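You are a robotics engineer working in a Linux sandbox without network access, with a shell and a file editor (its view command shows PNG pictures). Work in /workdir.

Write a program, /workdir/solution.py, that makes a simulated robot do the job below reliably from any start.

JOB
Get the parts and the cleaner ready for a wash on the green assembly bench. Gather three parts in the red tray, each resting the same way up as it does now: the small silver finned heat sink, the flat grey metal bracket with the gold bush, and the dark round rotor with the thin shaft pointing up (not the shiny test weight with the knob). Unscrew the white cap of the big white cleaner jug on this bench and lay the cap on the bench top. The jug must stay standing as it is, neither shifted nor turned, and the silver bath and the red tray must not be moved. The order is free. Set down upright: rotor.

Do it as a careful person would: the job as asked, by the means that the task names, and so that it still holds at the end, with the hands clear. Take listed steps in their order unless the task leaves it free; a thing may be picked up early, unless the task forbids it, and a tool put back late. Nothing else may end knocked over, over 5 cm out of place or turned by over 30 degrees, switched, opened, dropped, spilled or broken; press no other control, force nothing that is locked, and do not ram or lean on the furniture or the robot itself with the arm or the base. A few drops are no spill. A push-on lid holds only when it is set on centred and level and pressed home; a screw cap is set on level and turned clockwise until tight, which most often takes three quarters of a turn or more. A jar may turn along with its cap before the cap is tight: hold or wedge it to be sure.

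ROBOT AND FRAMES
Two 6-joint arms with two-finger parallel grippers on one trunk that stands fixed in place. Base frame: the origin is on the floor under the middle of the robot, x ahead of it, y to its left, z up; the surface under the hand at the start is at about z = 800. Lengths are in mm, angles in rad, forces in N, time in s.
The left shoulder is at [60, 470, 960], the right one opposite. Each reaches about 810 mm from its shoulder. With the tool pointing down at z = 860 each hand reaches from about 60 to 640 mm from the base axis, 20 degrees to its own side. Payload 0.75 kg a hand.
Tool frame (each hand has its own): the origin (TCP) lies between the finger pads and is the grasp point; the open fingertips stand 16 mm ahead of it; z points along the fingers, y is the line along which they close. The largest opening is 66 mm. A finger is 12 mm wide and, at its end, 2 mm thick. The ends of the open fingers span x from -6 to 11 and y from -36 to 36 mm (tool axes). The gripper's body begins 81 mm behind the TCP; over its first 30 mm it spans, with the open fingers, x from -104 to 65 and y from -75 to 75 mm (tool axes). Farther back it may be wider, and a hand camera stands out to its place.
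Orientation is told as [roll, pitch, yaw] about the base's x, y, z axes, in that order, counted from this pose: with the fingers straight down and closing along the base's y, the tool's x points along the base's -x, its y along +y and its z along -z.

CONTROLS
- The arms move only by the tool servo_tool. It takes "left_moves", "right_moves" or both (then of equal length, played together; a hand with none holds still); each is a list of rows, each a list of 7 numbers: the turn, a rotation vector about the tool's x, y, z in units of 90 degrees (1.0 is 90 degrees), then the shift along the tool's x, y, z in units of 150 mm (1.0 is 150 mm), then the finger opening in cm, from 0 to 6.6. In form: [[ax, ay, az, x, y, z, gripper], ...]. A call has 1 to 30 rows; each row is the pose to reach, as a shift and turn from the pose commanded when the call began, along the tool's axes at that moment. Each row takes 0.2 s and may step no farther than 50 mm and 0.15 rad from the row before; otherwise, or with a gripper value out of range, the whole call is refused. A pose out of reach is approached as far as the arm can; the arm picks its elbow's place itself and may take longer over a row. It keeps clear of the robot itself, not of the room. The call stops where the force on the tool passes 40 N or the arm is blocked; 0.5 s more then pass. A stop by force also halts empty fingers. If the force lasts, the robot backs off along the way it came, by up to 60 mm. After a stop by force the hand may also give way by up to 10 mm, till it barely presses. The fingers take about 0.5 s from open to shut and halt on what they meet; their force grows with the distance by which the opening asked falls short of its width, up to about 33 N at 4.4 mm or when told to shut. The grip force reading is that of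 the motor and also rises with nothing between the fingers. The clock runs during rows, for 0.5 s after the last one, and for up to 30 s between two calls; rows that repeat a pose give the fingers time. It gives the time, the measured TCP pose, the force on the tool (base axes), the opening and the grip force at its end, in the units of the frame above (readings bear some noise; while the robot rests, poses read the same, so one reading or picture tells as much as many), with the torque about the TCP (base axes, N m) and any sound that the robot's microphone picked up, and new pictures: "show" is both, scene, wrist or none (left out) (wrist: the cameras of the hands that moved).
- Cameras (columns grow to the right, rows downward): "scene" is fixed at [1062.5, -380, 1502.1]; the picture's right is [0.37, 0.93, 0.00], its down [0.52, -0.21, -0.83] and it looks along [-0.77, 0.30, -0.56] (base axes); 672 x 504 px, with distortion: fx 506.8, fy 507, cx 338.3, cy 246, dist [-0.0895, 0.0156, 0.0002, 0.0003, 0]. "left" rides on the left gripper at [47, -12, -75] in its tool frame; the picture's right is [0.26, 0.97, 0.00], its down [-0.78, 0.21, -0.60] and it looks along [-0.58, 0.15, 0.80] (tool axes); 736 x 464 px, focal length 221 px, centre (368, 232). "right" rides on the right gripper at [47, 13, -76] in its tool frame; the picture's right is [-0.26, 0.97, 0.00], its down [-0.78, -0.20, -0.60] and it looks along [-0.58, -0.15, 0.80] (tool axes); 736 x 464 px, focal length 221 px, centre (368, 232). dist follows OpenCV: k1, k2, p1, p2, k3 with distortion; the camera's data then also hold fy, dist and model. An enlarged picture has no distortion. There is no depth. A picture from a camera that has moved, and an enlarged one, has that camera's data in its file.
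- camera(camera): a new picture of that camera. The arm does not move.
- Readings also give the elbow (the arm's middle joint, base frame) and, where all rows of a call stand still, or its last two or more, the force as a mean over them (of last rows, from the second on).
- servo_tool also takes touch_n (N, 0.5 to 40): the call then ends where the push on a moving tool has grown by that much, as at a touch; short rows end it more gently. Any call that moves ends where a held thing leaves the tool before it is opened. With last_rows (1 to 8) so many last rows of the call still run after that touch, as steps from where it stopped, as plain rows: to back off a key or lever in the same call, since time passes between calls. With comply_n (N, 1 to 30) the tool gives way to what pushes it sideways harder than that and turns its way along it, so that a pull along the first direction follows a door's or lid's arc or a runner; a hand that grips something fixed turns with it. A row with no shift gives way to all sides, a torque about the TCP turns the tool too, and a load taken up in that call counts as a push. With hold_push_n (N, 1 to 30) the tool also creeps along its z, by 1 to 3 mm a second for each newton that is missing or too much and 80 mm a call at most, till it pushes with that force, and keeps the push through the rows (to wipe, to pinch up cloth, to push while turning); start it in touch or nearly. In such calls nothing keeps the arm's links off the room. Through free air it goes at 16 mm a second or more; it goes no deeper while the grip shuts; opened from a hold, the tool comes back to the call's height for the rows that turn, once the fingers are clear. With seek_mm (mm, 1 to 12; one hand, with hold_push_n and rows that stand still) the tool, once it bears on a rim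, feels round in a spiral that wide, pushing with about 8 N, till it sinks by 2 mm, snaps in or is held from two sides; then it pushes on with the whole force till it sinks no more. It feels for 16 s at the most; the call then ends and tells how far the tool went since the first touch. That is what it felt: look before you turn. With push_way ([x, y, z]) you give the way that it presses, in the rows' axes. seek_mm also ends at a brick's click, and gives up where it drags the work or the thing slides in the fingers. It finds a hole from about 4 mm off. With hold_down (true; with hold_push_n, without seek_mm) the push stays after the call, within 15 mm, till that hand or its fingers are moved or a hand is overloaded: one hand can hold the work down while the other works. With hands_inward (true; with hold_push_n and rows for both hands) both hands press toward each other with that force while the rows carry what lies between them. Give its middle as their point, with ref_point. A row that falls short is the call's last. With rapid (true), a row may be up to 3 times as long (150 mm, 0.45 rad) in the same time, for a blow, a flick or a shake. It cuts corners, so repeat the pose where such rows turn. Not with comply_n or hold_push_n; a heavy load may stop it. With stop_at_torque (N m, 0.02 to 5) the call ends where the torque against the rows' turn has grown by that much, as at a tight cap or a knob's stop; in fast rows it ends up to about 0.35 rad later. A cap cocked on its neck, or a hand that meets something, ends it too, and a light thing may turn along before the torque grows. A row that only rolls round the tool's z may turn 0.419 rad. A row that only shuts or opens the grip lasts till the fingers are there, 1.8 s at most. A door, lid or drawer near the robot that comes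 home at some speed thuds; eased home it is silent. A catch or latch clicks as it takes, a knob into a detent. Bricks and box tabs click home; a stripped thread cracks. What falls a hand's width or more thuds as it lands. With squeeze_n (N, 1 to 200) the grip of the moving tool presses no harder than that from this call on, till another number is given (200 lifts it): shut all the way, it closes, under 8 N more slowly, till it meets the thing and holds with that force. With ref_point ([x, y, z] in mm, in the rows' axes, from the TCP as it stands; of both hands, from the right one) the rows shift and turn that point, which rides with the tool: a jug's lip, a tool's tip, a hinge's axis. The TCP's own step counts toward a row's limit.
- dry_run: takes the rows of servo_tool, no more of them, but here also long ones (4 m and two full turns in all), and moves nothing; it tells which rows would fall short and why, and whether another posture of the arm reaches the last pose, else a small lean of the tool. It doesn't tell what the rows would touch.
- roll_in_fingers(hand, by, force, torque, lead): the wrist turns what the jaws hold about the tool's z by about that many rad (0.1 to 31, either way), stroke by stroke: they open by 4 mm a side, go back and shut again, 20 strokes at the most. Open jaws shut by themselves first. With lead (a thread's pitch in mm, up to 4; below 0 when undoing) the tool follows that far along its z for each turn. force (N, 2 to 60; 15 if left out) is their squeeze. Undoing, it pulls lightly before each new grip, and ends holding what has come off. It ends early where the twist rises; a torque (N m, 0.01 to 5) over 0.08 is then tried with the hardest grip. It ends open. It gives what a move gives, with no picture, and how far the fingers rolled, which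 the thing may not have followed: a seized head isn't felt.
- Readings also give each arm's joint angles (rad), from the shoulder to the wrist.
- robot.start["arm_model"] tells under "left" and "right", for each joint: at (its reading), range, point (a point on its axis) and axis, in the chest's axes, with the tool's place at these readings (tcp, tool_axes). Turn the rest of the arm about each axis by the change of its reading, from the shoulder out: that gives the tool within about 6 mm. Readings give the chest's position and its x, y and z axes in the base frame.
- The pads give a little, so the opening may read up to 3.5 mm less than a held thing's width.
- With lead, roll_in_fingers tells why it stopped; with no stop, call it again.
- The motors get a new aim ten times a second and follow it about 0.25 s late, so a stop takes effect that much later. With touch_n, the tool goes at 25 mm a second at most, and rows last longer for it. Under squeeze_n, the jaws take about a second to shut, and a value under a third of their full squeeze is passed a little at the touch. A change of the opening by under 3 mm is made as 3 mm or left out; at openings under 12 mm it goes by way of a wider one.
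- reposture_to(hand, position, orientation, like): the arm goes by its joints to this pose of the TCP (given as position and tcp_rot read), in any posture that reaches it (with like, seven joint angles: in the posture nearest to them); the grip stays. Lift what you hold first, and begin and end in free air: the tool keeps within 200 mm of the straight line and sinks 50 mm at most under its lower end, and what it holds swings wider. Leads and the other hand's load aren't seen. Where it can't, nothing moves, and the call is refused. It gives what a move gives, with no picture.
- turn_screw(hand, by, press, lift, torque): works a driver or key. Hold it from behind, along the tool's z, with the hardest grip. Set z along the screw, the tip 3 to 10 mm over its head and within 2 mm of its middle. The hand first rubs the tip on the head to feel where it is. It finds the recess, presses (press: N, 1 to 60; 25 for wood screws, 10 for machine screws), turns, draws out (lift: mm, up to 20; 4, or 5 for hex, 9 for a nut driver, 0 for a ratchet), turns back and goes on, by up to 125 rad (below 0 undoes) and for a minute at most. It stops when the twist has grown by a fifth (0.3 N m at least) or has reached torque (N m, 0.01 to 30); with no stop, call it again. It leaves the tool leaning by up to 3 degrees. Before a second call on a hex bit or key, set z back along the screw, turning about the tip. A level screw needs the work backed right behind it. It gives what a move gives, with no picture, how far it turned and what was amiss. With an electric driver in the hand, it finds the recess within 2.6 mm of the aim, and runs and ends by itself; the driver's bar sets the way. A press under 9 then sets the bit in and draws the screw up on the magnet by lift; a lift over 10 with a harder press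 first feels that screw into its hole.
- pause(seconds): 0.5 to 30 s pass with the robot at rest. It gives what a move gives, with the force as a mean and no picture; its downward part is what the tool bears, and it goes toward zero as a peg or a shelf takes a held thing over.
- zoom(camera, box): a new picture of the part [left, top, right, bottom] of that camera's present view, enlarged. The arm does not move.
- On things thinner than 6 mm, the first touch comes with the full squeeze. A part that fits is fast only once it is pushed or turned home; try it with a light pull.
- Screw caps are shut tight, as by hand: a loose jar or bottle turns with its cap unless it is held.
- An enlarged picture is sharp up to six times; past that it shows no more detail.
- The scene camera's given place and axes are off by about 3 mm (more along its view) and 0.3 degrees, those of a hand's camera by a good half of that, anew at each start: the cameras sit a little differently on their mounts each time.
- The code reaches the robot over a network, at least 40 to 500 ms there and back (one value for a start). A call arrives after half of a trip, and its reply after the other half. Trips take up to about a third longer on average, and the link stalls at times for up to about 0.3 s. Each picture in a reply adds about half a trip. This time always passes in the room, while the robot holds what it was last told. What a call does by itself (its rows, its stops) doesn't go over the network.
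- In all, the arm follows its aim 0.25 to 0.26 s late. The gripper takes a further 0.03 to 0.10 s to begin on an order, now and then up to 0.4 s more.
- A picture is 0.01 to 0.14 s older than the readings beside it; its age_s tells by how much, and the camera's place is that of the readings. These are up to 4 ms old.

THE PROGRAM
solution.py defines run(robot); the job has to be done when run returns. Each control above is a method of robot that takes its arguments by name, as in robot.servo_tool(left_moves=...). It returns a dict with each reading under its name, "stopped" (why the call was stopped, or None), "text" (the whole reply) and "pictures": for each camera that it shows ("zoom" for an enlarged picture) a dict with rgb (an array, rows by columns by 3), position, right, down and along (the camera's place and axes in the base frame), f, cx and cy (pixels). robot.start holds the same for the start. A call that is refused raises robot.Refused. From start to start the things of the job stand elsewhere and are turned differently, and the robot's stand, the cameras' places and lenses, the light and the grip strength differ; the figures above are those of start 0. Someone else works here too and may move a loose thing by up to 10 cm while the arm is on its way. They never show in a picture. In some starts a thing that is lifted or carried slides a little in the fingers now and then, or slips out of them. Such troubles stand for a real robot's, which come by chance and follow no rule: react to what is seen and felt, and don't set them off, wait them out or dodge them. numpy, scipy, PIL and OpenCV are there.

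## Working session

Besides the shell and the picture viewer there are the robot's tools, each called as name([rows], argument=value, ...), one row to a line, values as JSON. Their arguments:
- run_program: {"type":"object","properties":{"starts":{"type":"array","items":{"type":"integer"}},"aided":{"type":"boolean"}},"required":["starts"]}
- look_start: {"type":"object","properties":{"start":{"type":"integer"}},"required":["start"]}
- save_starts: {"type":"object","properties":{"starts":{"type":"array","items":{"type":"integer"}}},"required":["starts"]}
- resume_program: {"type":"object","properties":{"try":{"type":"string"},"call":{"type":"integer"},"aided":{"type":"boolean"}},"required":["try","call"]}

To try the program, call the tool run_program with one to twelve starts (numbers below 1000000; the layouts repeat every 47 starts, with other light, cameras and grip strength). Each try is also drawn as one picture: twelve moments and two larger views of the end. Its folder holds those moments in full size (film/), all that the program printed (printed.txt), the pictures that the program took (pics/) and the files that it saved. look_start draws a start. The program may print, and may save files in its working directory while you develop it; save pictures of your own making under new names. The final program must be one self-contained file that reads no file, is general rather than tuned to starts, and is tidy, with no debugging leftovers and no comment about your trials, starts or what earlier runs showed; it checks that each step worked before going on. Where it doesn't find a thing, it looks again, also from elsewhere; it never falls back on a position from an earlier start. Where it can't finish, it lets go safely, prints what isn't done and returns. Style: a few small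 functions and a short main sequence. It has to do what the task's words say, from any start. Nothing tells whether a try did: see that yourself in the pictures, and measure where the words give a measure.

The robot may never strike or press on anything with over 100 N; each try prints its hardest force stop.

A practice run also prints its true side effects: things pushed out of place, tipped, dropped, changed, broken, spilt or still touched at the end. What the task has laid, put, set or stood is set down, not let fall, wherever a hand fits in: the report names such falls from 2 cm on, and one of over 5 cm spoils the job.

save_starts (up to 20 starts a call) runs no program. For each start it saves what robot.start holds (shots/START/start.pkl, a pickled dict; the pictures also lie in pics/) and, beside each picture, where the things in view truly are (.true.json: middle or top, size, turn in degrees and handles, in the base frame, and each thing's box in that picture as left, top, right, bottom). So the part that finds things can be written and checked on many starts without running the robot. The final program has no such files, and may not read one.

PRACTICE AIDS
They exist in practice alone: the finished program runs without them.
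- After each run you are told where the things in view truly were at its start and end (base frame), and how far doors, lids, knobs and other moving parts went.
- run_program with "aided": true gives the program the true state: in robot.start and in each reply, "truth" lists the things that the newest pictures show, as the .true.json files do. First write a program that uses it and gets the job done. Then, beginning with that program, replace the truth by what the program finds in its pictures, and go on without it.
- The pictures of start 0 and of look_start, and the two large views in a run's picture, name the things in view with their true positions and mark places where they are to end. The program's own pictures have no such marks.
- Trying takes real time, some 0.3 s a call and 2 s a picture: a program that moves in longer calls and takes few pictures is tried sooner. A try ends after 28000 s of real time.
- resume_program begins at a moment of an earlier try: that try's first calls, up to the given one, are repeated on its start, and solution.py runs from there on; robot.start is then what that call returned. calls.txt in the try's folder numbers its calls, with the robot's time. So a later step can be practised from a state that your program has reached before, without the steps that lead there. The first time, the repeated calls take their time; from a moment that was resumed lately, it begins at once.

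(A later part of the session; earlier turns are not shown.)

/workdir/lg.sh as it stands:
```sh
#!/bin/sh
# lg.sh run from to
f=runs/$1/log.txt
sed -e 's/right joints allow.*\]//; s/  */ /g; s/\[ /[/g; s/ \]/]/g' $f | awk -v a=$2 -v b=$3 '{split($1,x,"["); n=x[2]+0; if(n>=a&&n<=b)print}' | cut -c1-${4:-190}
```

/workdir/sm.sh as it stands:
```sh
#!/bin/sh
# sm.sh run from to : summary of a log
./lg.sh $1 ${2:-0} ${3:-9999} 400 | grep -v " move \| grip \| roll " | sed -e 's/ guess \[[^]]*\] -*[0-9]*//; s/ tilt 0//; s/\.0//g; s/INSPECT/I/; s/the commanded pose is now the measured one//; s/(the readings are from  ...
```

```bash
cd /workdir && for s in 4 8 11 12; do echo == $s; ./sm.sh 028_start$s 15 999 200 | grep "TILT\|tilt\|SAYS\|MOVED\|TEXT" | sed 's/ skew.*//' | sed -E 's/\[([0-9.]+, ){4}[^]]*\] False/.. False/' | grep -v "heat sink .. False" | cut -c1-150 | head -16; done; python - <<'E'
import cv2,glob,numpy as np
ims=[]
for s in (4,8,11,12):
    f=sorted(glob.glob(f'/workdir/runs/028_start{s}/film/*.png'))
    im=cv2.imread([x for x in f if 'end' not in x][-1]); ims.append(im[220:480,140:500])
cv2.imwrite('/workdir/v/a.png',cv2.resize(np.vstack([np.hstack(ims[:2]),np.hstack(ims[2:])]),None,fx=1.7,fy=1.7,interpolation=cv2.INTER_CUBIC))
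E
```

```text
== 4
[29 54s] SAYS gather: SABOTAGE
[69 126s] SAYS gather: SABOTAGE
[102 150s] FIND rotor [0.67, 0.48, 0.48, 0.49, 0.4, 0.6, 0.62, 0.49, 0.47] [574.1 -343.8 800.] 0 true [668, -338, 818] -167 tilt 90
[148 228s] FIND rotor .. False true [668, -338, 818] -167 tilt 90
[151 228s] FIND rotor [0.81, 0.81] [665.6 -323.6 822.3] -1 TILT 88 true [668, -338, 818] -167 tilt 90
[156 271s] I 11 rotor [0.82, 0.82, 0.82, 0.82, 0.82] [665.2 -309.9 823.9] 90 TILT 90 TILT 88 true [668, -338, 818] -167 tilt 90
[158 275s] I 12 rotor [0.8, 0.8, 0.81, 0.8, 0.81] [664. -310.7 825.] 134 TILT 92 TILT 90 true [668, -338, 818] -167 tilt 90
[167 296s] TEXT / stops so far: 1, the hardest at 40 N / stopped in row 4 (right hand): the force on the tool passed its limit at 40 N ; 
[239 419s] SAYS gather: not found: heat sink
[278 488s] SAYS gather: not found: heat sink
[317 558s] SAYS gather: not found: heat sink
[355 627s] SAYS gather: not found: heat sink
[395 696s] SAYS gather: not found: heat sink
[434 763s] SAYS gather: not found: heat sink
[439 782s] SAYS Not done: the heat sink is not known to be in its place.
== 8
[65 104s] SAYS gather: SABOTAGE
[113 183s] SAYS gather: SABOTAGE
[163 214s] FIND rotor [0.35, 0.38, 0.72, 0.72, 0.72] [511.6 -258. 823.5] 134 TILT 90 true [572, -302, 825] 29
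[168 265s] I 13 rotor [0.71, 0.71, 0.61, 0.71, 0.71] [506.7 -266.9 821.2] -92 TILT 91 TILT 90 true [572, -302, 825] 29
[170 268s] I 14 rotor [0.68, 0.72, 0.48, 0.66, 0.69] [505.5 -267. 819.6] -58 TILT 89 TILT 91 true [572, -302, 825] 29
[251 408s] SAYS gather: not found: heat sink
[300 496s] SAYS gather: not found: heat sink
[348 582s] SAYS gather: not found: heat sink
[397 663s] SAYS gather: not found: heat sink
[445 741s] SAYS gather: not found: heat sink
[495 828s] SAYS gather: not found: heat sink
[500 848s] SAYS Not done: the heat sink is not known to be in its place.
== 11
[34 44s] SAYS gather: SABOTAGE
[65 62s] FIND rotor .. False true [615, -281, 818] 20 tilt 90
[66 62s] FIND rotor [] False true [615, -281, 818] 20 tilt 90
[109 110s] FIND rotor .. False true [615, -281, 818] 20 tilt 90
[111 110s] FIND rotor [0.43] False true [615, -281, 818] 20 tilt 90
[125 138s] SAYS gather: SABOTAGE
[153 156s] FIND heat sink [0.25, 0.21, 0.21, 0.2, 0.2, 0.41, 0.41, 0.6, 0.61, 0.61, 0.58, 0.58] [444.4 -109.5 818.6] 127 TILT 29 true [443, -108, 831]
[165 156s] FIND rotor [0.69, 0.55, 0.55, 0.49, 0.63, 0.62, 0.55, 0.53, 0.42, 0.57, 0.51, 0.47] [440. -104.9 800.] -0 true [615, -281, 818] 20 tilt 90
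[169 187s] I 12 rotor [0.47, 0.47, 0.47, 0.47, 0.48] the hand does not see the rotor where it was expected true [615, -281, 818] 20 tilt 90
[169 187s] SAYS gather: the hand does not see the rotor where it was expected
[196 205s] FIND heat sink [0.27, 0.22, 0.21, 0.2, 0.21, 0.41, 0.4, 0.6, 0.62, 0.61, 0.57, 0.59] [445.1 -109.9 817.9] 126 TILT 28 true [443, -108, 831]
[209 205s] FIND rotor .. False true [615, -281, 818] 20 tilt 90
[212 205s] FIND rotor [0.81, 0.82] [611.3 -260.2 818.8] 45 TILT 88 true [615, -281, 818] 20 tilt 90
[217 240s] I 15 rotor [0.79, 0.79, 0.8, 0.8, 0.79] [606.6 -253.7 817.1] 140 TILT 91 TILT 88 true [615, -281, 818] 20 tilt 90
[222 246s] I 16 rotor [0.76, 0.76, 0.78, 0.77, 0.77] [605.2 -253.9 815.6] 136 TILT 91 TILT 91 true [615, -281, 818] 20 tilt 90
[229 262s] TEXT right hand out of reach, approached as far as the arm can: row 22 (row 22: joint 5 at its end (1 is at the shoulder); short by 2 mm an
== 12
[33 45s] SAYS gather: SABOTAGE
[65 63s] FIND rotor .. False true [589, -189, 818] 142 tilt 90
[66 63s] FIND rotor [] False true [589, -189, 818] 142 tilt 90
[79 97s] SAYS gather: SABOTAGE
[115 114s] FIND rotor .. False true [589, -189, 818] 142 tilt 90
[117 114s] FIND rotor [0.43] False true [589, -189, 818] 142 tilt 90
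[162 172s] FIND rotor .. False true [589, -189, 818] 142 tilt 90
[164 172s] FIND rotor [0.42] False true [589, -189, 818] 142 tilt 90
[212 234s] FIND rotor .. False true [589, -189, 818] 142 tilt 90
[212 234s] SAYS gather: not found: heat sink, rotor
[246 262s] FIND rotor .. False true [589, -189, 818] 142 tilt 90
[248 262s] FIND rotor [0.42] False true [589, -189, 818] 142 tilt 90
[297 325s] FIND rotor .. False true [589, -189, 818] 142 tilt 90
[297 325s] SAYS gather: not found: heat sink, rotor
[330 354s] FIND rotor .. False true [589, -189, 818] 142 tilt 90
[334 354s] FIND rotor [0.43, 0.75, 0.75] [596.2 -162.5 816.7] -34 TILT 89 true [589, -189, 818] 142 tilt 90
```

View /workdir/v/a.png

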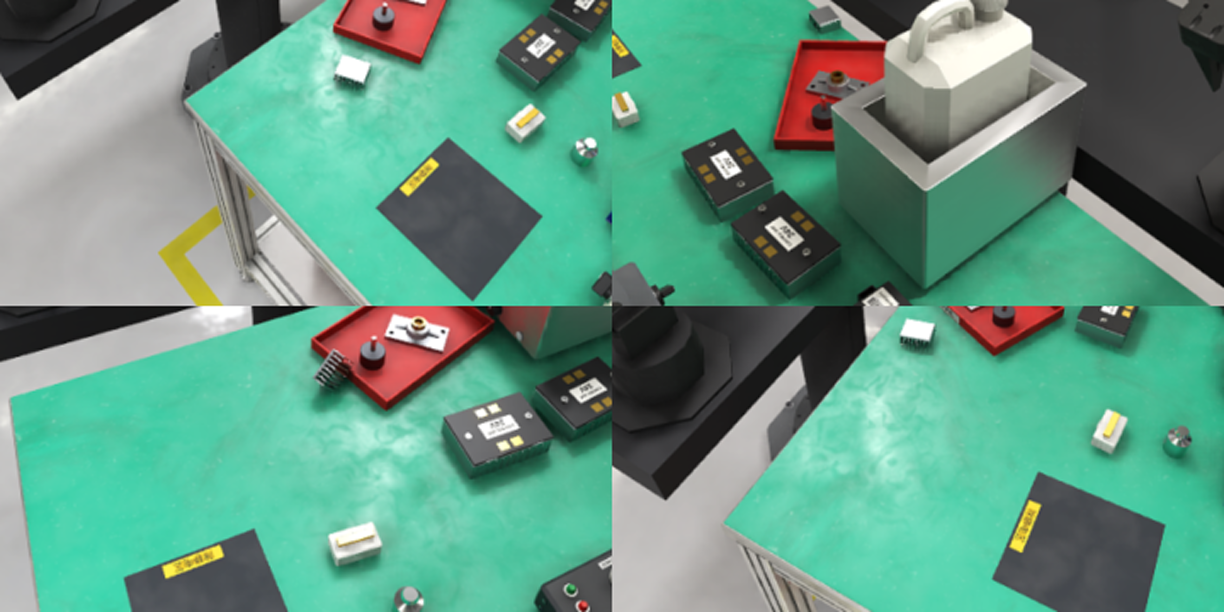

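```bash
cd /workdir; wc -l core.py; cat mk.sh; sed -n 1,330p core.py
```

```text
970 core.py
#!/bin/sh
cat core.py dbg.py > solution.py
"""Gather the heat sink, the bracket and the rotor in the red tray, and take the cap off the cleaner jug.

Things are found by matching their outlines in the scene camera's pictures, and are then
measured from close by with the hand's own camera. Lengths are in mm, angles in rad.
"""
from collections import Counter, namedtuple
from contextlib import suppress
from itertools import combinations, permutations, product

import cv2
import numpy as np
from scipy.optimize import least_squares
from scipy.spatial.transform import Rotation

BENCH = 800.0       # height of the bench top
FLOOR = 4.0         # thickness of the tray's floor and walls
OPEN = 66.0         # widest finger opening
CARRY = 70.0        # how high things are lifted to be carried
CLEAR = 940.0       # height at which the empty hand crosses the bench
LEVEL = 0.13        # a part that seems tilted by less than this stands flat
TIPPED = 1.0        # a part tilted by more than this lies on its side
STRETCHED = 0.7     # with the elbow bent less than this, friction reads as a large force
STROKES = 7         # strokes after which the cap is tried with a pull
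STROKE = 1.5        # turn of the cap in one stroke; the jug's handle leaves no room for more
LINK, HAND = 303.0, 200.0   # length of upper arm and forearm, and from the wrist to the grasp point
LEADS = np.array([[-4, -30, -12, 0, -6, -4], [3, 5, 9, 5, 2, 4]]) / 1000   # how far joints trail, going down and up
TOOL_ALONG_X = np.array([[0, 0, 1], [0, 1, 0], [-1, 0, 0]])
UP = np.array([0.0, 0.0, 1.0])
PARTS = ('bracket', 'heat sink', 'rotor')
DICE = np.random.default_rng(0)


class Trouble(Exception):
    """A step did not work out."""


# ---------------------------------------------------------------- geometry

def turn(vector):
    return Rotation.from_rotvec(vector).as_matrix()


def spin_between(start, end):
    return Rotation.from_matrix(end @ start.T).as_rotvec()


class Pose(namedtuple('Pose', 'place axes')):
    def of(self, points):
        return np.asarray(points) @ self.axes.T + self.place

    def then(self, other):
        return Pose(self.of(other.place), self.axes @ other.axes)

    def raised(self, height):
        return Pose(self.place + UP * height, self.axes)

    def backed(self, length, ahead=0):
        return Pose(self.of([-ahead, 0, -length]), self.axes)

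    @property
    def inverse(self):
        return Pose(-self.place @ self.axes, self.axes.T)

    def distance(self, other):
        return np.linalg.norm((self.place - other.place)[:2])

    @property
    def yaw(self):
        return np.arctan2(-self.axes[0, 1], self.axes[1, 1])

    @property
    def tilt(self):
        return np.arccos(min(self.axes[2, 2], 1))


def standing(place, yaw=0.0):
    return Pose(np.array(place, float), turn(UP * yaw))


def tool_axes(heading, lean):
    """Fingers down, leaning out towards `heading` and closing across it."""
    return turn(UP * heading) @ turn([0, -lean, 0]) * [-1, 1, -1]


def grid_round(centre, reach):
    ticks = np.arange(-reach, reach + 1, 10)
    return np.dstack(np.meshgrid(ticks, ticks, 0)) + centre


def disc(radius, *heights, at=(0, 0)):
    angles = np.linspace(0, 2 * np.pi, 36, endpoint=False)
    return np.array([[at[0] + radius * np.cos(a), at[1] + radius * np.sin(a), z]
                     for z in heights for a in angles])


def slab(length, width, *heights, at=(0, 0), bevel=0):
    corners = [(length / 2 - bevel, width / 2), (length / 2, width / 2 - bevel)]
    return np.array([[at[0] + i * x, at[1] + j * y, z] for z in heights
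                     for x, y in corners for i in (-1, 1) for j in (-1, 1)])


# ---------------------------------------------------------------- what the things look like

# A piece is a convex body whose outline shows in one colour channel: it is higher (+1)
# or lower (-1) there than what lies round it, or either (0).
Piece = namedtuple('Piece', 'corners channel sign weight')


class Shape(namedtuple('Shape', 'pieces grain period sure lying', defaults=[()])):
    """Pieces, finest detail, the turn after which it looks the same, the score of a sure match,
    and the pieces that show when it lies on its side."""

    @property
    def corners(self):
        return np.vstack([piece.corners for piece in self.pieces])

    @property
    def box(self):
        return self.corners.min(0), self.corners.max(0)

    @property
    def radius(self):
        return np.hypot(*self.corners[:, :2].T).max()

    def turned(self, axes):
        pieces = self.lying if self.lying and axes[2, 2] < np.cos(TIPPED) else self.pieces
        return self._replace(pieces=[piece._replace(corners=piece.corners @ axes.T) for piece in pieces],
                             period=self.period if axes[2, 2] > np.cos(LEVEL) else 2 * np.pi)

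    def resting(self, place, axes):
        """Its pose when it is turned like this and its lowest point is at the height of `place`."""
        heights = np.vstack([self.corners, self.corners * [1, 1, 0]]) @ axes[2]
        return Pose(place - UP * heights.min(), axes)


CAP_BASE = 297      # height of the cap's lower edge on the jug; bath and jug are placed by the cap's axis
SINK, FINS = Piece(slab(50, 40, 0, 22), 'colour', -1, 3), 6.9 * np.arange(-3.5, 4)
SHAPES = {
    'bracket': Shape([Piece(slab(90, 50, 8), 'pale', 1, 4),
                      Piece(disc(3.8, 8, at=(37, 15)), 'light', -1, 1),
                      Piece(disc(3.8, 8, at=(-37, -15)), 'light', -1, 1),
                      Piece(disc(11, 22, 31.5), 'gold', 1, 2)], 2, np.pi, .7),
    'heat sink': Shape([SINK] + [Piece(slab(1.8, 40, 22, at=(x, 0)), 'pale', 1, 1) for x in FINS], 1.3, np.pi, .72,
                       [SINK, Piece(slab(50, 0, 0, 4, at=(0, 20)), 'pale', 1, 3)]
                       + [Piece(slab(1.8, 0, 4, 22, at=(x, 20)), 'pale', 1, 1) for x in FINS]),
    'rotor': Shape([Piece(disc(18.5, .5, 23), 'light', -1, 2), Piece(disc(18.4, 23), 'light', 0, 3),
                    Piece(disc(3.7, 26, 49.6), 'light', 0, .7), Piece(disc(3.5, 50), 'pale', 1, 1.3)], 1.5, 0, .76,
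                   [Piece(disc(18.5, .5, 23), 'light', -1, 3), Piece(disc(3.7, 26, 49.6), 'light', 0, 1),
                    Piece(disc(3.7, 26, 49.6), 'colour', -1, 1)]),
    'tray': Shape([Piece(slab(240, 160, 0, 22), 'red', 1, 1)], 4, np.pi, .68),
    'bath': Shape([Piece(slab(270, 176, 180, at=(42, 3)), 'pale', 1, 2),
                   Piece(slab(215, 122, 180, at=(42, 3)), 'pale', -1, 2),
                   Piece(slab(170, 110, 259, at=(45, 0), bevel=19), 'pale', 1, 2),
                   Piece(disc(22.5, CAP_BASE, CAP_BASE + 22), 'pale', 1, 3)], 3.5, 2 * np.pi, .5),
    'cap': Shape([Piece(disc(22, 22), 'pale', 0, 2), Piece(disc(22.5, 0, 21), 'pale', 0, 1)], 1.5, 0, .7),
}

# The tilts at which a part that has slipped out of the fingers may come to rest.
LYING, LEANING = [(np.pi / 2, 0, 0)], [(.4, 0, 0), (0, .4, 0), (.3, .3, 0), (.3, -.3, 0)]
FALLEN = {'bracket': LEANING, 'heat sink': LYING + LEANING, 'rotor': LYING}

# Width between the pads, opening before they shut, height of the fingertips, and the hand's headings with their costs.
Grip = namedtuple('Grip', 'width ready tips angles')
ANY_WAY = [(angle, 0) for angle in np.arange(24) * np.pi / 12]
GRIPS = {
    'bracket': Grip(36, 44, 7, [(a + b, abs(a)) for a in np.linspace(-.75, .75, 7) for b in (0, np.pi)]),
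    'heat sink': Grip(40, 60, 7, [(0, 0), (np.pi, 0), (np.pi / 2, 2), (-np.pi / 2, 2)]),
    'rotor': Grip(37, 56, 5, ANY_WAY),
    'cap': Grip(45, 58, 3, ANY_WAY),
}

# One finger, from the face of its pad outwards, and the front of the gripper's body (tool frame).
FINGER = np.array([(x, y, z) for xs, ys, z in [((-6, 11), (0, 3), 16), ((-9, 12), (0, 18), 0),
                                               ((-12, 14), (0, 42), -20), ((-22, 17), (0, 45), -50)]
                   for x in xs for y in ys], float)
BODY = np.array([(x, y, -81) for x, y in [(65, 0), (65, 30), (25, 75), (-40, 75), (-104, 45), (-104, 0)]])


# ---------------------------------------------------------------- pictures

def project(pic, points):
    """Pixel places of base-frame points."""
    rays = np.asarray(points, float) - pic['position']
    depth = np.maximum(rays @ pic['along'], 1)
    flat = np.stack([rays @ pic['right'] / depth, rays @ pic['down'] / depth], -1)
    if pic.get('dist') is not None:
        r2 = np.minimum((flat ** 2).sum(-1, keepdims=True), 2)
        flat = flat * (1 + pic['dist'][0] * r2 + pic['dist'][1] * r2 ** 2)
    return flat * [pic['f'], pic.get('fy', pic['f'])] + [pic['cx'], pic['cy']]


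def pixels_per_mm(pic, point):
    return pic['f'] / max((point - pic['position']) @ pic['along'], 30)


def carried(pic, start, end):
    """The picture as if its camera had gone along from one pose to another."""
    spin = end.axes @ start.axes.T
    return {**pic, 'position': end.place + spin @ (pic['position'] - start.place),
            **{key: spin @ pic[key] for key in ('right', 'down', 'along')}}


def enlarge(robot, name, camera, centre, reach, height):
    """An enlarged picture of the space within `reach` of `centre`."""
    pixels = project(camera, disc(reach, 0, height) + centre)
    size = np.array(camera['rgb'].shape[1::-1])
    corner = np.clip(pixels.min(0), 0, size - 40)
    box = np.append(corner, np.clip(pixels.max(0), corner + 40, size))
    return robot.zoom(camera=name, box=box.astype(int).tolist())['pictures']['zoom']


def channels(pic, blur):
    """Colour channels on a log scale, unknown (NaN) where the fingers hide the view."""
    r, g, b = cv2.split(np.log(cv2.GaussianBlur(pic['rgb'].astype(np.float32), (0, 0), max(blur, .3)) + 12))
    pale, light = np.minimum(np.minimum(r, g), b), np.maximum(np.maximum(r, g), b)
    planes = {'pale': pale, 'light': light, 'colour': light - pale, 'gold': r - b, 'red': r - g}
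    for plane in planes.values():
        plane[pic.get('hidden', [])] = np.nan
    return planes


def sample(plane, pixels):
    return cv2.remap(plane, (pixels - .5).astype(np.float32), None, cv2.INTER_LINEAR,
                     borderMode=cv2.BORDER_CONSTANT, borderValue=np.nan)


def outline(corners, flat, step):
    """Points along the outline of a convex body that is seen as `flat`, with inward normals."""
    ring = cv2.convexHull(flat.astype(np.float32), returnPoints=False)[:, 0]
    ring = np.append(ring, ring[0])
    sides = np.diff(flat[ring], axis=0)
    lengths = np.linalg.norm(sides, axis=1) + 1e-9
    count = int(np.clip(lengths.sum() / step, 10, 120))
    along = np.interp((np.arange(count) + .5) / count * lengths.sum(),
                      np.append(0, lengths.cumsum()), np.arange(len(ring)))
    k, part = along.astype(int), along[:, None] % 1
    points = corners[ring[k]] * (1 - part) + corners[ring[k + 1]] * part
    return points, sides[k, ::-1] * [-1, 1] / lengths[k, None]


def signed(response, sign):
    return response * sign if sign else np.abs(response)


def search(pic, shape, centre, reach, keep, any_yaw):
    """The upright poses round `centre` at which the shape's outlines best match the picture's edges."""
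    grain, eye = shape.grain, pic['position']
    inner, rim = int(reach / grain), int(shape.radius / grain) + 12
    span, ticks = 2 * inner + 1, np.arange(-inner - rim, inner + rim + 1) * grain
    xs, ys = np.meshgrid(centre[0] + ticks, centre[1] + ticks)
    planes = channels(pic, .4 * grain * pixels_per_mm(pic, centre + UP * shape.box[1]))
    layers = {}

    def slopes(channel, z):
        if (channel, z) not in layers:
            level = sample(planes[channel], project(pic, np.dstack([xs, ys, np.full_like(xs, z)])))
            slope = np.dstack([cv2.Sobel(level, -1, 1, 0), cv2.Sobel(level, -1, 0, 1)]) / 8
            layers[channel, z] = cv2.split(np.nan_to_num(slope / (np.linalg.norm(slope, axis=2, keepdims=True) + .02)))
        return layers[channel, z]

    def onto(points, z):
        return (eye + (points - eye) * ((z - eye[2]) / (points[:, 2] - eye[2]))[:, None])[:, :2]

    best, best_yaw = np.full((span, span), -np.inf), np.zeros((span, span))
    yaws = np.arange(0, shape.period + .001, 2.4 * grain / shape.radius)
    if shape.period and not any_yaw:
        yaws = np.arange(-4, 5) * yaws[1]
    for yaw in yaws:
        total = np.zeros((span, span), np.float32)
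        for piece in shape.pieces:
            corners = standing(centre, yaw).of(piece.corners)
            points, normals = outline(corners, onto(corners, corners[:, 2].mean()), 5 * grain)
            heights = centre[2] + np.round((points[:, 2] - centre[2]) / 7.5) * 7.5
            cells = np.round((onto(points, heights) - centre[:2]) / grain).astype(int).clip(-rim, rim) + rim
            for (i, j), z, normal in zip(cells, heights, normals * piece.weight / len(points)):
                gx, gy = (slope[j:j + span, i:i + span] for slope in slopes(piece.channel, z))
                total += signed(cv2.addWeighted(gx, normal[0], gy, normal[1], 0), piece.sign)
        best_yaw[total > best] = yaw
        best = np.maximum(best, total)
    peaks = np.argwhere(best == cv2.dilate(best, np.ones((9, 9))))
    return [standing([xs[0, i + rim], ys[j + rim, 0], centre[2]], best_yaw[j, i])
            for j, i in peaks[np.argsort(-best[tuple(peaks.T)])[:keep]]]


def edges(pic, planes, shape, pose, offsets, half):
    """For points along the shape's outlines: how well an edge fits at each offset (pixels) across them."""
    found = []
    for piece in shape.pieces:
        points, normals = outline(piece.corners, project(pic, pose.of(piece.corners)), 4 * half)
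        spots = project(pic, pose.of(points))[:, None] + normals[:, None] * offsets[:, None]
        across, along = (sample(planes[piece.channel], spots + way[:, None] * half)
                         - sample(planes[piece.channel], spots - way[:, None] * half)
                         for way in (normals, normals[:, ::-1] * [-1, 1]))
        fit = signed(across, piece.sign) / (np.hypot(across, along) + .04)
        found.append((points, normals, spots, fit, np.full(len(points), piece.weight / len(points))))
    return map(np.concatenate, zip(*found))


def refine(pic, shape, start, slack):
    """Pull the outlines onto the picture's edges; `slack` is how far height and tilt may give.

    Returns a score from 0 to 1 for how well they then fit, and the pose."""
    scale = pixels_per_mm(pic, start.place + UP * shape.box[1])
    planes, half = channels(pic, .3 * scale), max(.8, .3 * scale)
    give = np.array([50, 50, 100 * slack, slack, slack, 1 if shape.period else .001])
    middle = start.of(np.mean(shape.box, 0))

    def changed(x):
        return Pose(middle + x[:3] + turn(x[3:]) @ (start.place - middle), turn(x[3:]) @ start.axes)

    change = np.zeros(6)
    for reach in np.array([2.5, 2, 1.5, 1, .7, .5]) * shape.grain * scale + .7:
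        offsets = np.linspace(-reach, reach, 41)
        points, normals, spots, fit, weights = edges(pic, planes, shape, changed(change), offsets, half)
        fit = np.nan_to_num(fit) * np.exp(-.3 * (offsets / reach) ** 2)
        targets = spots[np.arange(len(fit)), fit.argmax(1)]
        trust = np.sqrt(40 * weights / weights.sum()) * (fit.max(1) > .2)

        def errors(x):
            miss = ((project(pic, changed(x).of(points)) - targets) * normals).sum(1)
            return np.append(np.arctan(miss / (reach / 3)) * trust, x / give)
        change = least_squares(errors, change, method='lm', x_scale=[1, 1, 1, .02, .02, .02], max_nfev=40).x
    *_, fit, weights = edges(pic, planes, shape, changed(change), np.array([-1, 0, 1]) * max(.5, .4 * scale), half)
    fit = fit.max(1)
    return np.nansum(fit * weights) / max(weights[~np.isnan(fit)].sum(), .6 * weights.sum()), changed(change)


def matches(pic, shape, guess, reach, slack=.005, keep=4, any_yaw=True):
    """Scores and poses of the best matches that lie within `reach` of `guess` and are tilted like it."""
    shape = shape.turned(guess.axes)
```

```bash
cd /workdir; sed -n 330,660p core.py
```

```text
    shape = shape.turned(guess.axes)
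    found = [refine(pic, shape, start, slack) for start in search(pic, shape, guess.place, reach, keep, any_yaw)]
    return [(score, Pose(pose.place, pose.axes @ guess.axes)) for score, pose in found]


def ranked(scored):
    return sorted(scored, key=lambda entry: -entry[0])


def best_of(scored):
    return ranked(scored)[0]


# ---------------------------------------------------------------- arms

def joints_for(shoulder, pose):
    """The angles of an arm's six joints for one or many poses of its tool."""
    wrist = pose.place - HAND * pose.axes[..., 2] - shoulder
    length = np.linalg.norm(wrist, axis=-1)
    swing, rise = np.arctan2(wrist[..., 1], wrist[..., 0]), np.arcsin(wrist[..., 2] / length)
    fold = np.arccos(np.minimum(length / (2 * LINK), .985))
    forearm = Rotation.from_euler('ZY', np.stack([swing, fold - rise], -1))
    hand = (forearm.inv() * Rotation.from_matrix(pose.axes @ TOOL_ALONG_X.T)).as_euler('XYX')
    return np.concatenate([np.stack([swing, -fold - rise, 2 * fold], -1), hand], -1)


def pose_for(shoulder, joints):
    upper = Rotation.from_euler('ZY', joints[:2]).as_matrix()
    forearm = upper @ turn([0, joints[2], 0])
    hand = forearm @ Rotation.from_euler('XYX', joints[3:]).as_matrix()
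    return Pose(shoulder + (LINK * (upper + forearm) + HAND * hand)[:, 0], hand @ TOOL_ALONG_X)


def wrapped(angle, period=2 * np.pi):
    return (angle + period / 2) % period - period / 2


def steps(start, end, stride, twist=.13):
    """Poses along the straight way from one pose to another, evenly spaced."""
    shift, spin = end.place - start.place, spin_between(start.axes, end.axes)
    count = int(max(np.linalg.norm(shift) / stride, np.linalg.norm(spin) / twist)) + 1
    return [Pose(start.place + shift * k / count, turn(spin * k / count) @ start.axes) for k in range(1, count + 1)]


class Arm:
    """One arm. Each joint trails its command by its friction, so commands lead by as much as was last seen."""

    def __init__(self, robot, side):
        self.robot, self.side = robot, side
        self.shoulder = robot.start['chest position'] + np.array([60, 470 if side == 'left' else -470, 0])
        self.cells = np.array([[self.shoulder[0] + x, self.shoulder[1] / 2 + y, BENCH]
                               for x in (280, 620) for y in (-170, 170)])   # the bench in its reach, in four pieces
        self.opening = OPEN
        self.skew = np.eye(3)       # how the hand is turned from its reading; this goes round with the shoulder
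        self.leads = LEADS.copy()
        self.read(robot.start)
        self.aim, self.home, self.camera = self.reading, self.reading, robot.start['pictures'][side]

    def read(self, reply):
        axes = Rotation.from_euler('xyz', reply[self.side + '_tcp_rot']).as_matrix() * [-1, 1, -1]
        self.reading = Pose(np.array(reply[self.side + '_position'], float), axes)
        self.gap = reply[self.side + '_finger_gap']

    def bearing(self, place):
        return np.arctan2(place[..., 1] - self.shoulder[1], place[..., 0] - self.shoulder[0])

    def skew_at(self, place):
        around = turn(UP * self.bearing(place))
        return around @ self.skew @ around.T

    @property
    def pose(self):
        return Pose(self.reading.place, self.skew_at(self.reading.place) @ self.reading.axes)

    def play(self, aims):
        """Command these poses one after the other; tells why the arm stopped, if it did."""
        for first in range(0, len(aims), 30):
            rows = [[*spin_between(self.aim.axes, aim.axes) @ self.aim.axes / (np.pi / 2),
                     *(aim.place - self.aim.place) @ self.aim.axes / 150, self.opening / 10]
                    for aim in aims[first:first + 30]]
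            reply = self.robot.servo_tool(**{self.side + '_moves': np.array(rows).tolist()})
            self.read(reply)
            reset = reply['stopped'] or 'the measured one' in reply['text']
            self.aim = self.reading if reset else aims[first + len(rows) - 1]
            if reset:
                return reply['stopped']

    def follow(self, path):
        """Go along these poses, slowly where the arm is stretched; tells why the arm stopped, if it did."""
        last = joints_for(self.shoulder, self.reading)
        lead, aims, ways = wrapped(joints_for(self.shoulder, self.aim) - last), [self.aim], np.full(6, -1)
        for pose in path + path[-1:]:
            joints = joints_for(self.shoulder, pose)
            moving = np.abs(wrapped(joints - last)) > .001
            ways[moving] = wrapped(joints - last)[moving] > 0
            lead[moving], last[moving] = self.leads[ways, range(6)][moving], joints[moving]
            aims += steps(aims[-1], pose_for(self.shoulder, joints + lead), 48 if joints[2] > STRETCHED else 10, .145)
        stopped = self.play(aims[1:])
        if not stopped:
            lead = wrapped(joints_for(self.shoulder, self.aim) - joints_for(self.shoulder, self.reading))
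            self.leads = (self.leads + .7 * (ways == [[0], [1]]) * (lead - self.leads)).clip(LEADS - .03, LEADS + .03)
        return stopped

    def move(self, target, stride=40):
        """One straight move, at most `stride` mm a row. A stretched arm may be stopped by its own friction: it goes on."""
        path = steps(self.reading, Pose(target.place, self.skew_at(target.place).T @ target.axes), stride)
        for _ in range(7):
            stopped = self.follow(path)
            if not stopped:
                return
            if 'force' not in stopped or joints_for(self.shoulder, self.reading)[2] > STRETCHED + .1:
                break
            nearest = np.argmin([pose.distance(self.reading) for pose in path])
            path = steps(self.reading, path[nearest], 8) + path[nearest + 1:]
        raise Trouble(stopped)

    def reach(self, target, within=8, stride=40):
        """Move until the tool is measured at the target; returns the distance that is left."""
        for _ in range(4):
            self.move(target, stride)
            miss = np.linalg.norm(target.place - self.pose.place)
            if miss < within:
                break
        return miss

    def cross(self, target, stride=40):
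        """Move to a far target, turning the hand the way that the wrist allows."""
        start, end = (self.bearing(p.place) + wrapped(p.yaw - self.bearing(p.place)) for p in (self.pose, target))
        if abs(end - start) > 2.5:
            self.move(Pose((self.pose.place + target.place) / 2, turn(UP * (end - start) / 2) @ self.pose.axes), stride)
        self.move(target, stride)

    def travel(self, target, within=8):
        """Go up, across and down to the target."""
        if self.pose.distance(target) > 60:
            if self.pose.place[2] < CLEAR - 10:
                self.move(self.pose.raised(CLEAR - self.pose.place[2]))
            self.cross(target.raised(max(CLEAR - target.place[2], 0)))
        self.reach(target, within)

    def park(self):
        if self.pose.distance(self.home) > 40:
            self.travel(self.home, 40)

    def grip(self, opening):
        self.opening = opening
        self.play([self.aim])

    def roll(self, angle):
        """Turn about the fingers' axis, anticlockwise seen from above."""
        stopped = self.play(steps(self.aim, self.aim.then(standing([0, 0, 0], -angle)), 1, .3))
        if stopped:
            raise Trouble(stopped)

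    def holds(self, name):
        return self.opening == 0 and GRIPS[name].width - 8 < self.gap < GRIPS[name].ready - 2

    def shut_on(self, name):
        self.grip(0)
        if not self.holds(name):
            raise Trouble(f'the fingers missed the {name}')

    def lookout(self, centre, height):
        """The pose from which the hand looks down on `centre` from that height."""
        bearing, far = self.bearing(centre), np.linalg.norm((centre - self.shoulder)[:2])
        radius = np.clip(far - .5 * (height - centre[2]), 300, 520)
        place = [*self.shoulder[:2] + radius * np.array([np.cos(bearing), np.sin(bearing)]), height]
        return Pose(np.array(place), tool_axes(bearing, max(np.arctan2(far - radius, height - centre[2]), .15)))

    def look(self, centre, reach, height):
        """An enlarged picture from the hand's camera, with the fingers marked as hiding the view."""
        pic = enlarge(self.robot, self.side, carried(self.camera, self.home, self.pose), centre, reach, height)
        pic = carried(pic, self.reading, self.pose)
        hidden = np.zeros(pic['rgb'].shape[:2], np.uint8)
        finger = np.vstack([FINGER + [0, -1, 1], FINGER + [1, 4, 1], [[-70, 0, -50], [-70, 100, -50], [17, 100, -50]]])
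        for side in (1, -1):
            corners = project(pic, self.pose.of((finger + [0, self.gap / 2, 0]) * [1, side, 1]))
            cv2.fillConvexPoly(hidden, cv2.convexHull(corners.astype(np.int32)), 1)
        return {**pic, 'hidden': hidden > 0}

    def inspect(self, name, guess, reach=40):
        """Where a thing near `guess` stands as seen from the hand. A slight tilt is put down to the hand's own skew."""
        shape, hand = SHAPES[name], self.pose
        turned = shape.turned(guess.axes)
        low, high = turned.box
        pic = self.look(guess.place + UP * low, turned.radius + reach / 2, high[2] - low[2])
        found = []
        for tilt in .06 * np.array([[0, 0, 0], [1, 0, 0], [-1, 0, 0], [0, 1, 0], [0, -1, 0]]):
            view = carried(pic, hand, Pose(hand.place, turn(tilt) @ hand.axes))
            for score, pose in matches(view, shape, guess, reach, .07, 2, False):
                back = turn(-tilt)
                found.append((score, Pose(hand.place + back @ (pose.place - hand.place), back @ pose.axes)))
            if best_of(found)[0] > shape.sure + .1:
                break
        score, pose = best_of(found)
        if score < shape.sure - .17 or pose.axes[:, 2] @ guess.axes[:, 2] < np.cos(.5 if name in PARTS else .2):
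            raise Trouble(f'the hand does not see the {name} where it was expected')
        if name in PARTS and pose.tilt > LEVEL:
            return pose
        fix = turn(np.cross(pose.axes[:, 2], UP))
        twist = wrapped(Pose(pose.place, fix @ pose.axes).yaw - guess.yaw)
        if shape.radius > 100 and abs(twist) < .12:
            fix, twist = turn(-UP * twist) @ fix, 0
        around = turn(UP * self.bearing(hand.place))
        self.skew = around.T @ fix @ around @ self.skew
        return standing(hand.place + fix @ (pose.place - hand.place), guess.yaw + twist)


# ---------------------------------------------------------------- planning

def grip_pose(name, angle, lean):
    """The tool's pose in the frame of the thing that it holds."""
    axes = tool_axes(angle, lean)
    pads = UP * (GRIPS[name].tips + 8 * abs(np.cos(lean)) + 5.5 * abs(np.sin(lean)))
    return Pose(pads - axes @ [2.5, 0, 8], axes)


def release(name, grip):
    """The tool's pose as it sets the thing down; one held from the side is left tilted, to settle upright."""
    lean = np.arctan2(-grip.axes[2, 0], -grip.axes[2, 2])
    return SHAPES[name].resting(np.zeros(3), turn(grip.axes[:, 1] * (lean - np.clip(lean, -.55, .85)))).then(grip)


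def in_tray(things, points, margin=0):
    return (np.abs(things['tray'].inverse.of(points)[..., :2]) < SHAPES['tray'].box[1][:2] + margin).all()


def obstacles(things, but, place):
    """Boxes (pose, low corner, high corner) that a hand at work near `place` has to keep out of."""
    boxes = []
    for name, pose in things.items():
        low, high = SHAPES[name].box
        if name == 'tray' and in_tray(things, place):
            walls = np.array([[1, 0, 0], [-1, 0, 0], [0, 1, 0], [0, -1, 0]]) * (high - low - FLOOR)
            boxes += [(pose, low + wall, high + wall) for wall in walls]
        elif name != but:
            margin = 30 * (name == 'bath')
            boxes.append((pose, low - margin, high + margin))
    return boxes


def crowding(points, pose, low, high):
    """A cost for each set of points that rises steeply as it nears a box that stands on the bench."""
    x, y, z = np.moveaxis(pose.inverse.of(points), -1, 0)
    gap = np.max([low[0] - x, x - high[0], low[1] - y, y - high[1], z - high[2]], 0)
    return np.exp((12 - gap.min(-1)) / 4)


def strain(arm, tool):
    """A cost for tool poses that leave the arm stretched, twisted or near its wrist's dead point."""
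    total = 0
    for pose in (tool, tool.raised(CARRY)):
        *_, roll, bend, spin = joints_for(arm.shoulder, pose).T
        length = np.linalg.norm(pose.place - HAND * pose.axes[..., 2] - arm.shoulder, axis=-1)
        excess = np.array([(length - 575) / 10, (.38 - bend) / .1, (abs(roll) - 1.15) / .15, (abs(spin) - 2.3) / .15])
        total = total + (excess.clip(0) ** 2).sum(0) + .15 * spin ** 2
    return total


def hand_points(name, grip, spots, holding):
    """Points on the hand, and on the thing if it is held, for each of the thing's poses."""
    half = np.vstack([FINGER + [0, GRIPS[name].width / 2 + (6 if holding else 12), 0], BODY])
    points = grip.of(np.vstack([half, half * [1, -1, 1]]))
    if holding:
        points = np.vstack([points, list(product(*np.linspace(*SHAPES[name].box, 4).T[:2], [0]))])
    return points @ spots.axes.swapaxes(-1, -2) + spots.place[..., None, :]


def effort(arm, name, grip, spots, things, holding):
    """The cost of taking or setting down a thing at each of these poses with this grip."""
    points = hand_points(name, grip, spots, holding)
    return (strain(arm, Pose(spots.place + spots.axes @ grip.place, spots.axes @ grip.axes))
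            + sum(crowding(points, *box) for box in obstacles(things, name, spots.place))
            + 3 * (BENCH + 2 - points[..., 2].min(-1)).clip(0))


def spots_at(places):
    """All the ways to stand a thing at these places."""
    axes = turn(np.outer(np.arange(24) * np.pi / 12, UP))
    return Pose(np.repeat(places, len(axes), 0), np.tile(axes, (len(places), 1, 1)))


def best_spot(arm, name, grip, places, things):
    """The easiest way to stand the thing at one of these places."""
    spots = spots_at(places)
    k = np.argmin(effort(arm, name, grip, spots, things, True) + np.linalg.norm(spots.place - arm.pose.place, axis=1) / 500)
    return Pose(spots.place[k], spots.axes[k])


def clutter(pic):
    """For each pixel, a cost for what lies there other than bare bench."""
    planes = channels(pic, 1)
    return np.float32(~(planes['red'] < -.15) * (1.5 + 6 * (planes['pale'] > np.nanmedian(planes['pale']) + .5)))


def offers(arm, name, pic, places, things):
    """A varied choice of good ways to bring a part to one of these places: (cost, grip, spot) for each."""
    part, busy, spots = things[name], clutter(pic), spots_at(places)
    lane = list(product((-14, 0, 14), [*range(-68, -35, 4), *range(36, 69, 4)], [8]))

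    def taking(grip):
        under_fingers = sample(busy, project(pic, part.then(grip).of(lane))[None])
        return effort(arm, name, grip, part, things, False) + np.nan_to_num(under_fingers).mean()

    grips, costs = [], []
    for lean in np.arange(-2.2, 2.2, .2) if part.tilt > TIPPED else np.arange(0, .8, .11):
        cost, angle = min((taking(grip_pose(name, angle, lean)) + extra, angle) for angle, extra in GRIPS[name].angles)
        grips.append(grip_pose(name, angle, lean))
        loose = release(name, grips[-1])
        left_tilted = np.linalg.norm(spin_between(grips[-1].axes, loose.axes))
        costs.append(cost + 3 * abs(lean) + 25 * left_tilted ** 2 + effort(arm, name, loose, spots, things, True))
    chosen = np.argsort(costs - DICE.gumbel(0, 1.5, np.shape(costs)), axis=None)[:280]
    return [(costs[i][k], grips[i], Pose(spots.place[k], spots.axes[k]))
            for i, k in zip(*np.unravel_index(chosen, np.shape(costs)))]


def plans(choices):
    """For each order of the parts, the offers that get least in each other's way: their cost and the first step."""
    clash = {}
    for early, late in permutations(choices, 2):
        points = np.array([hand_points(late, grip, spot, True) for _, grip, spot in choices[late]])
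        clash[early, late] = np.array([crowding(points, spot, *SHAPES[early].box) for *_, spot in choices[early]])
    for order in permutations(choices):
        picks = np.ix_(*(range(len(choices[name])) for name in order))
        total = sum(np.float32([cost for cost, *_ in choices[name]])[pick] for name, pick in zip(order, picks))
        for (early, i), (late, k) in combinations(zip(order, picks), 2):
            total += clash[early, late][i, k]
        first = np.unravel_index(total.argmin(), total.shape)[0]
        yield total.min(), order[0], *choices[order[0]][first][1:]
```

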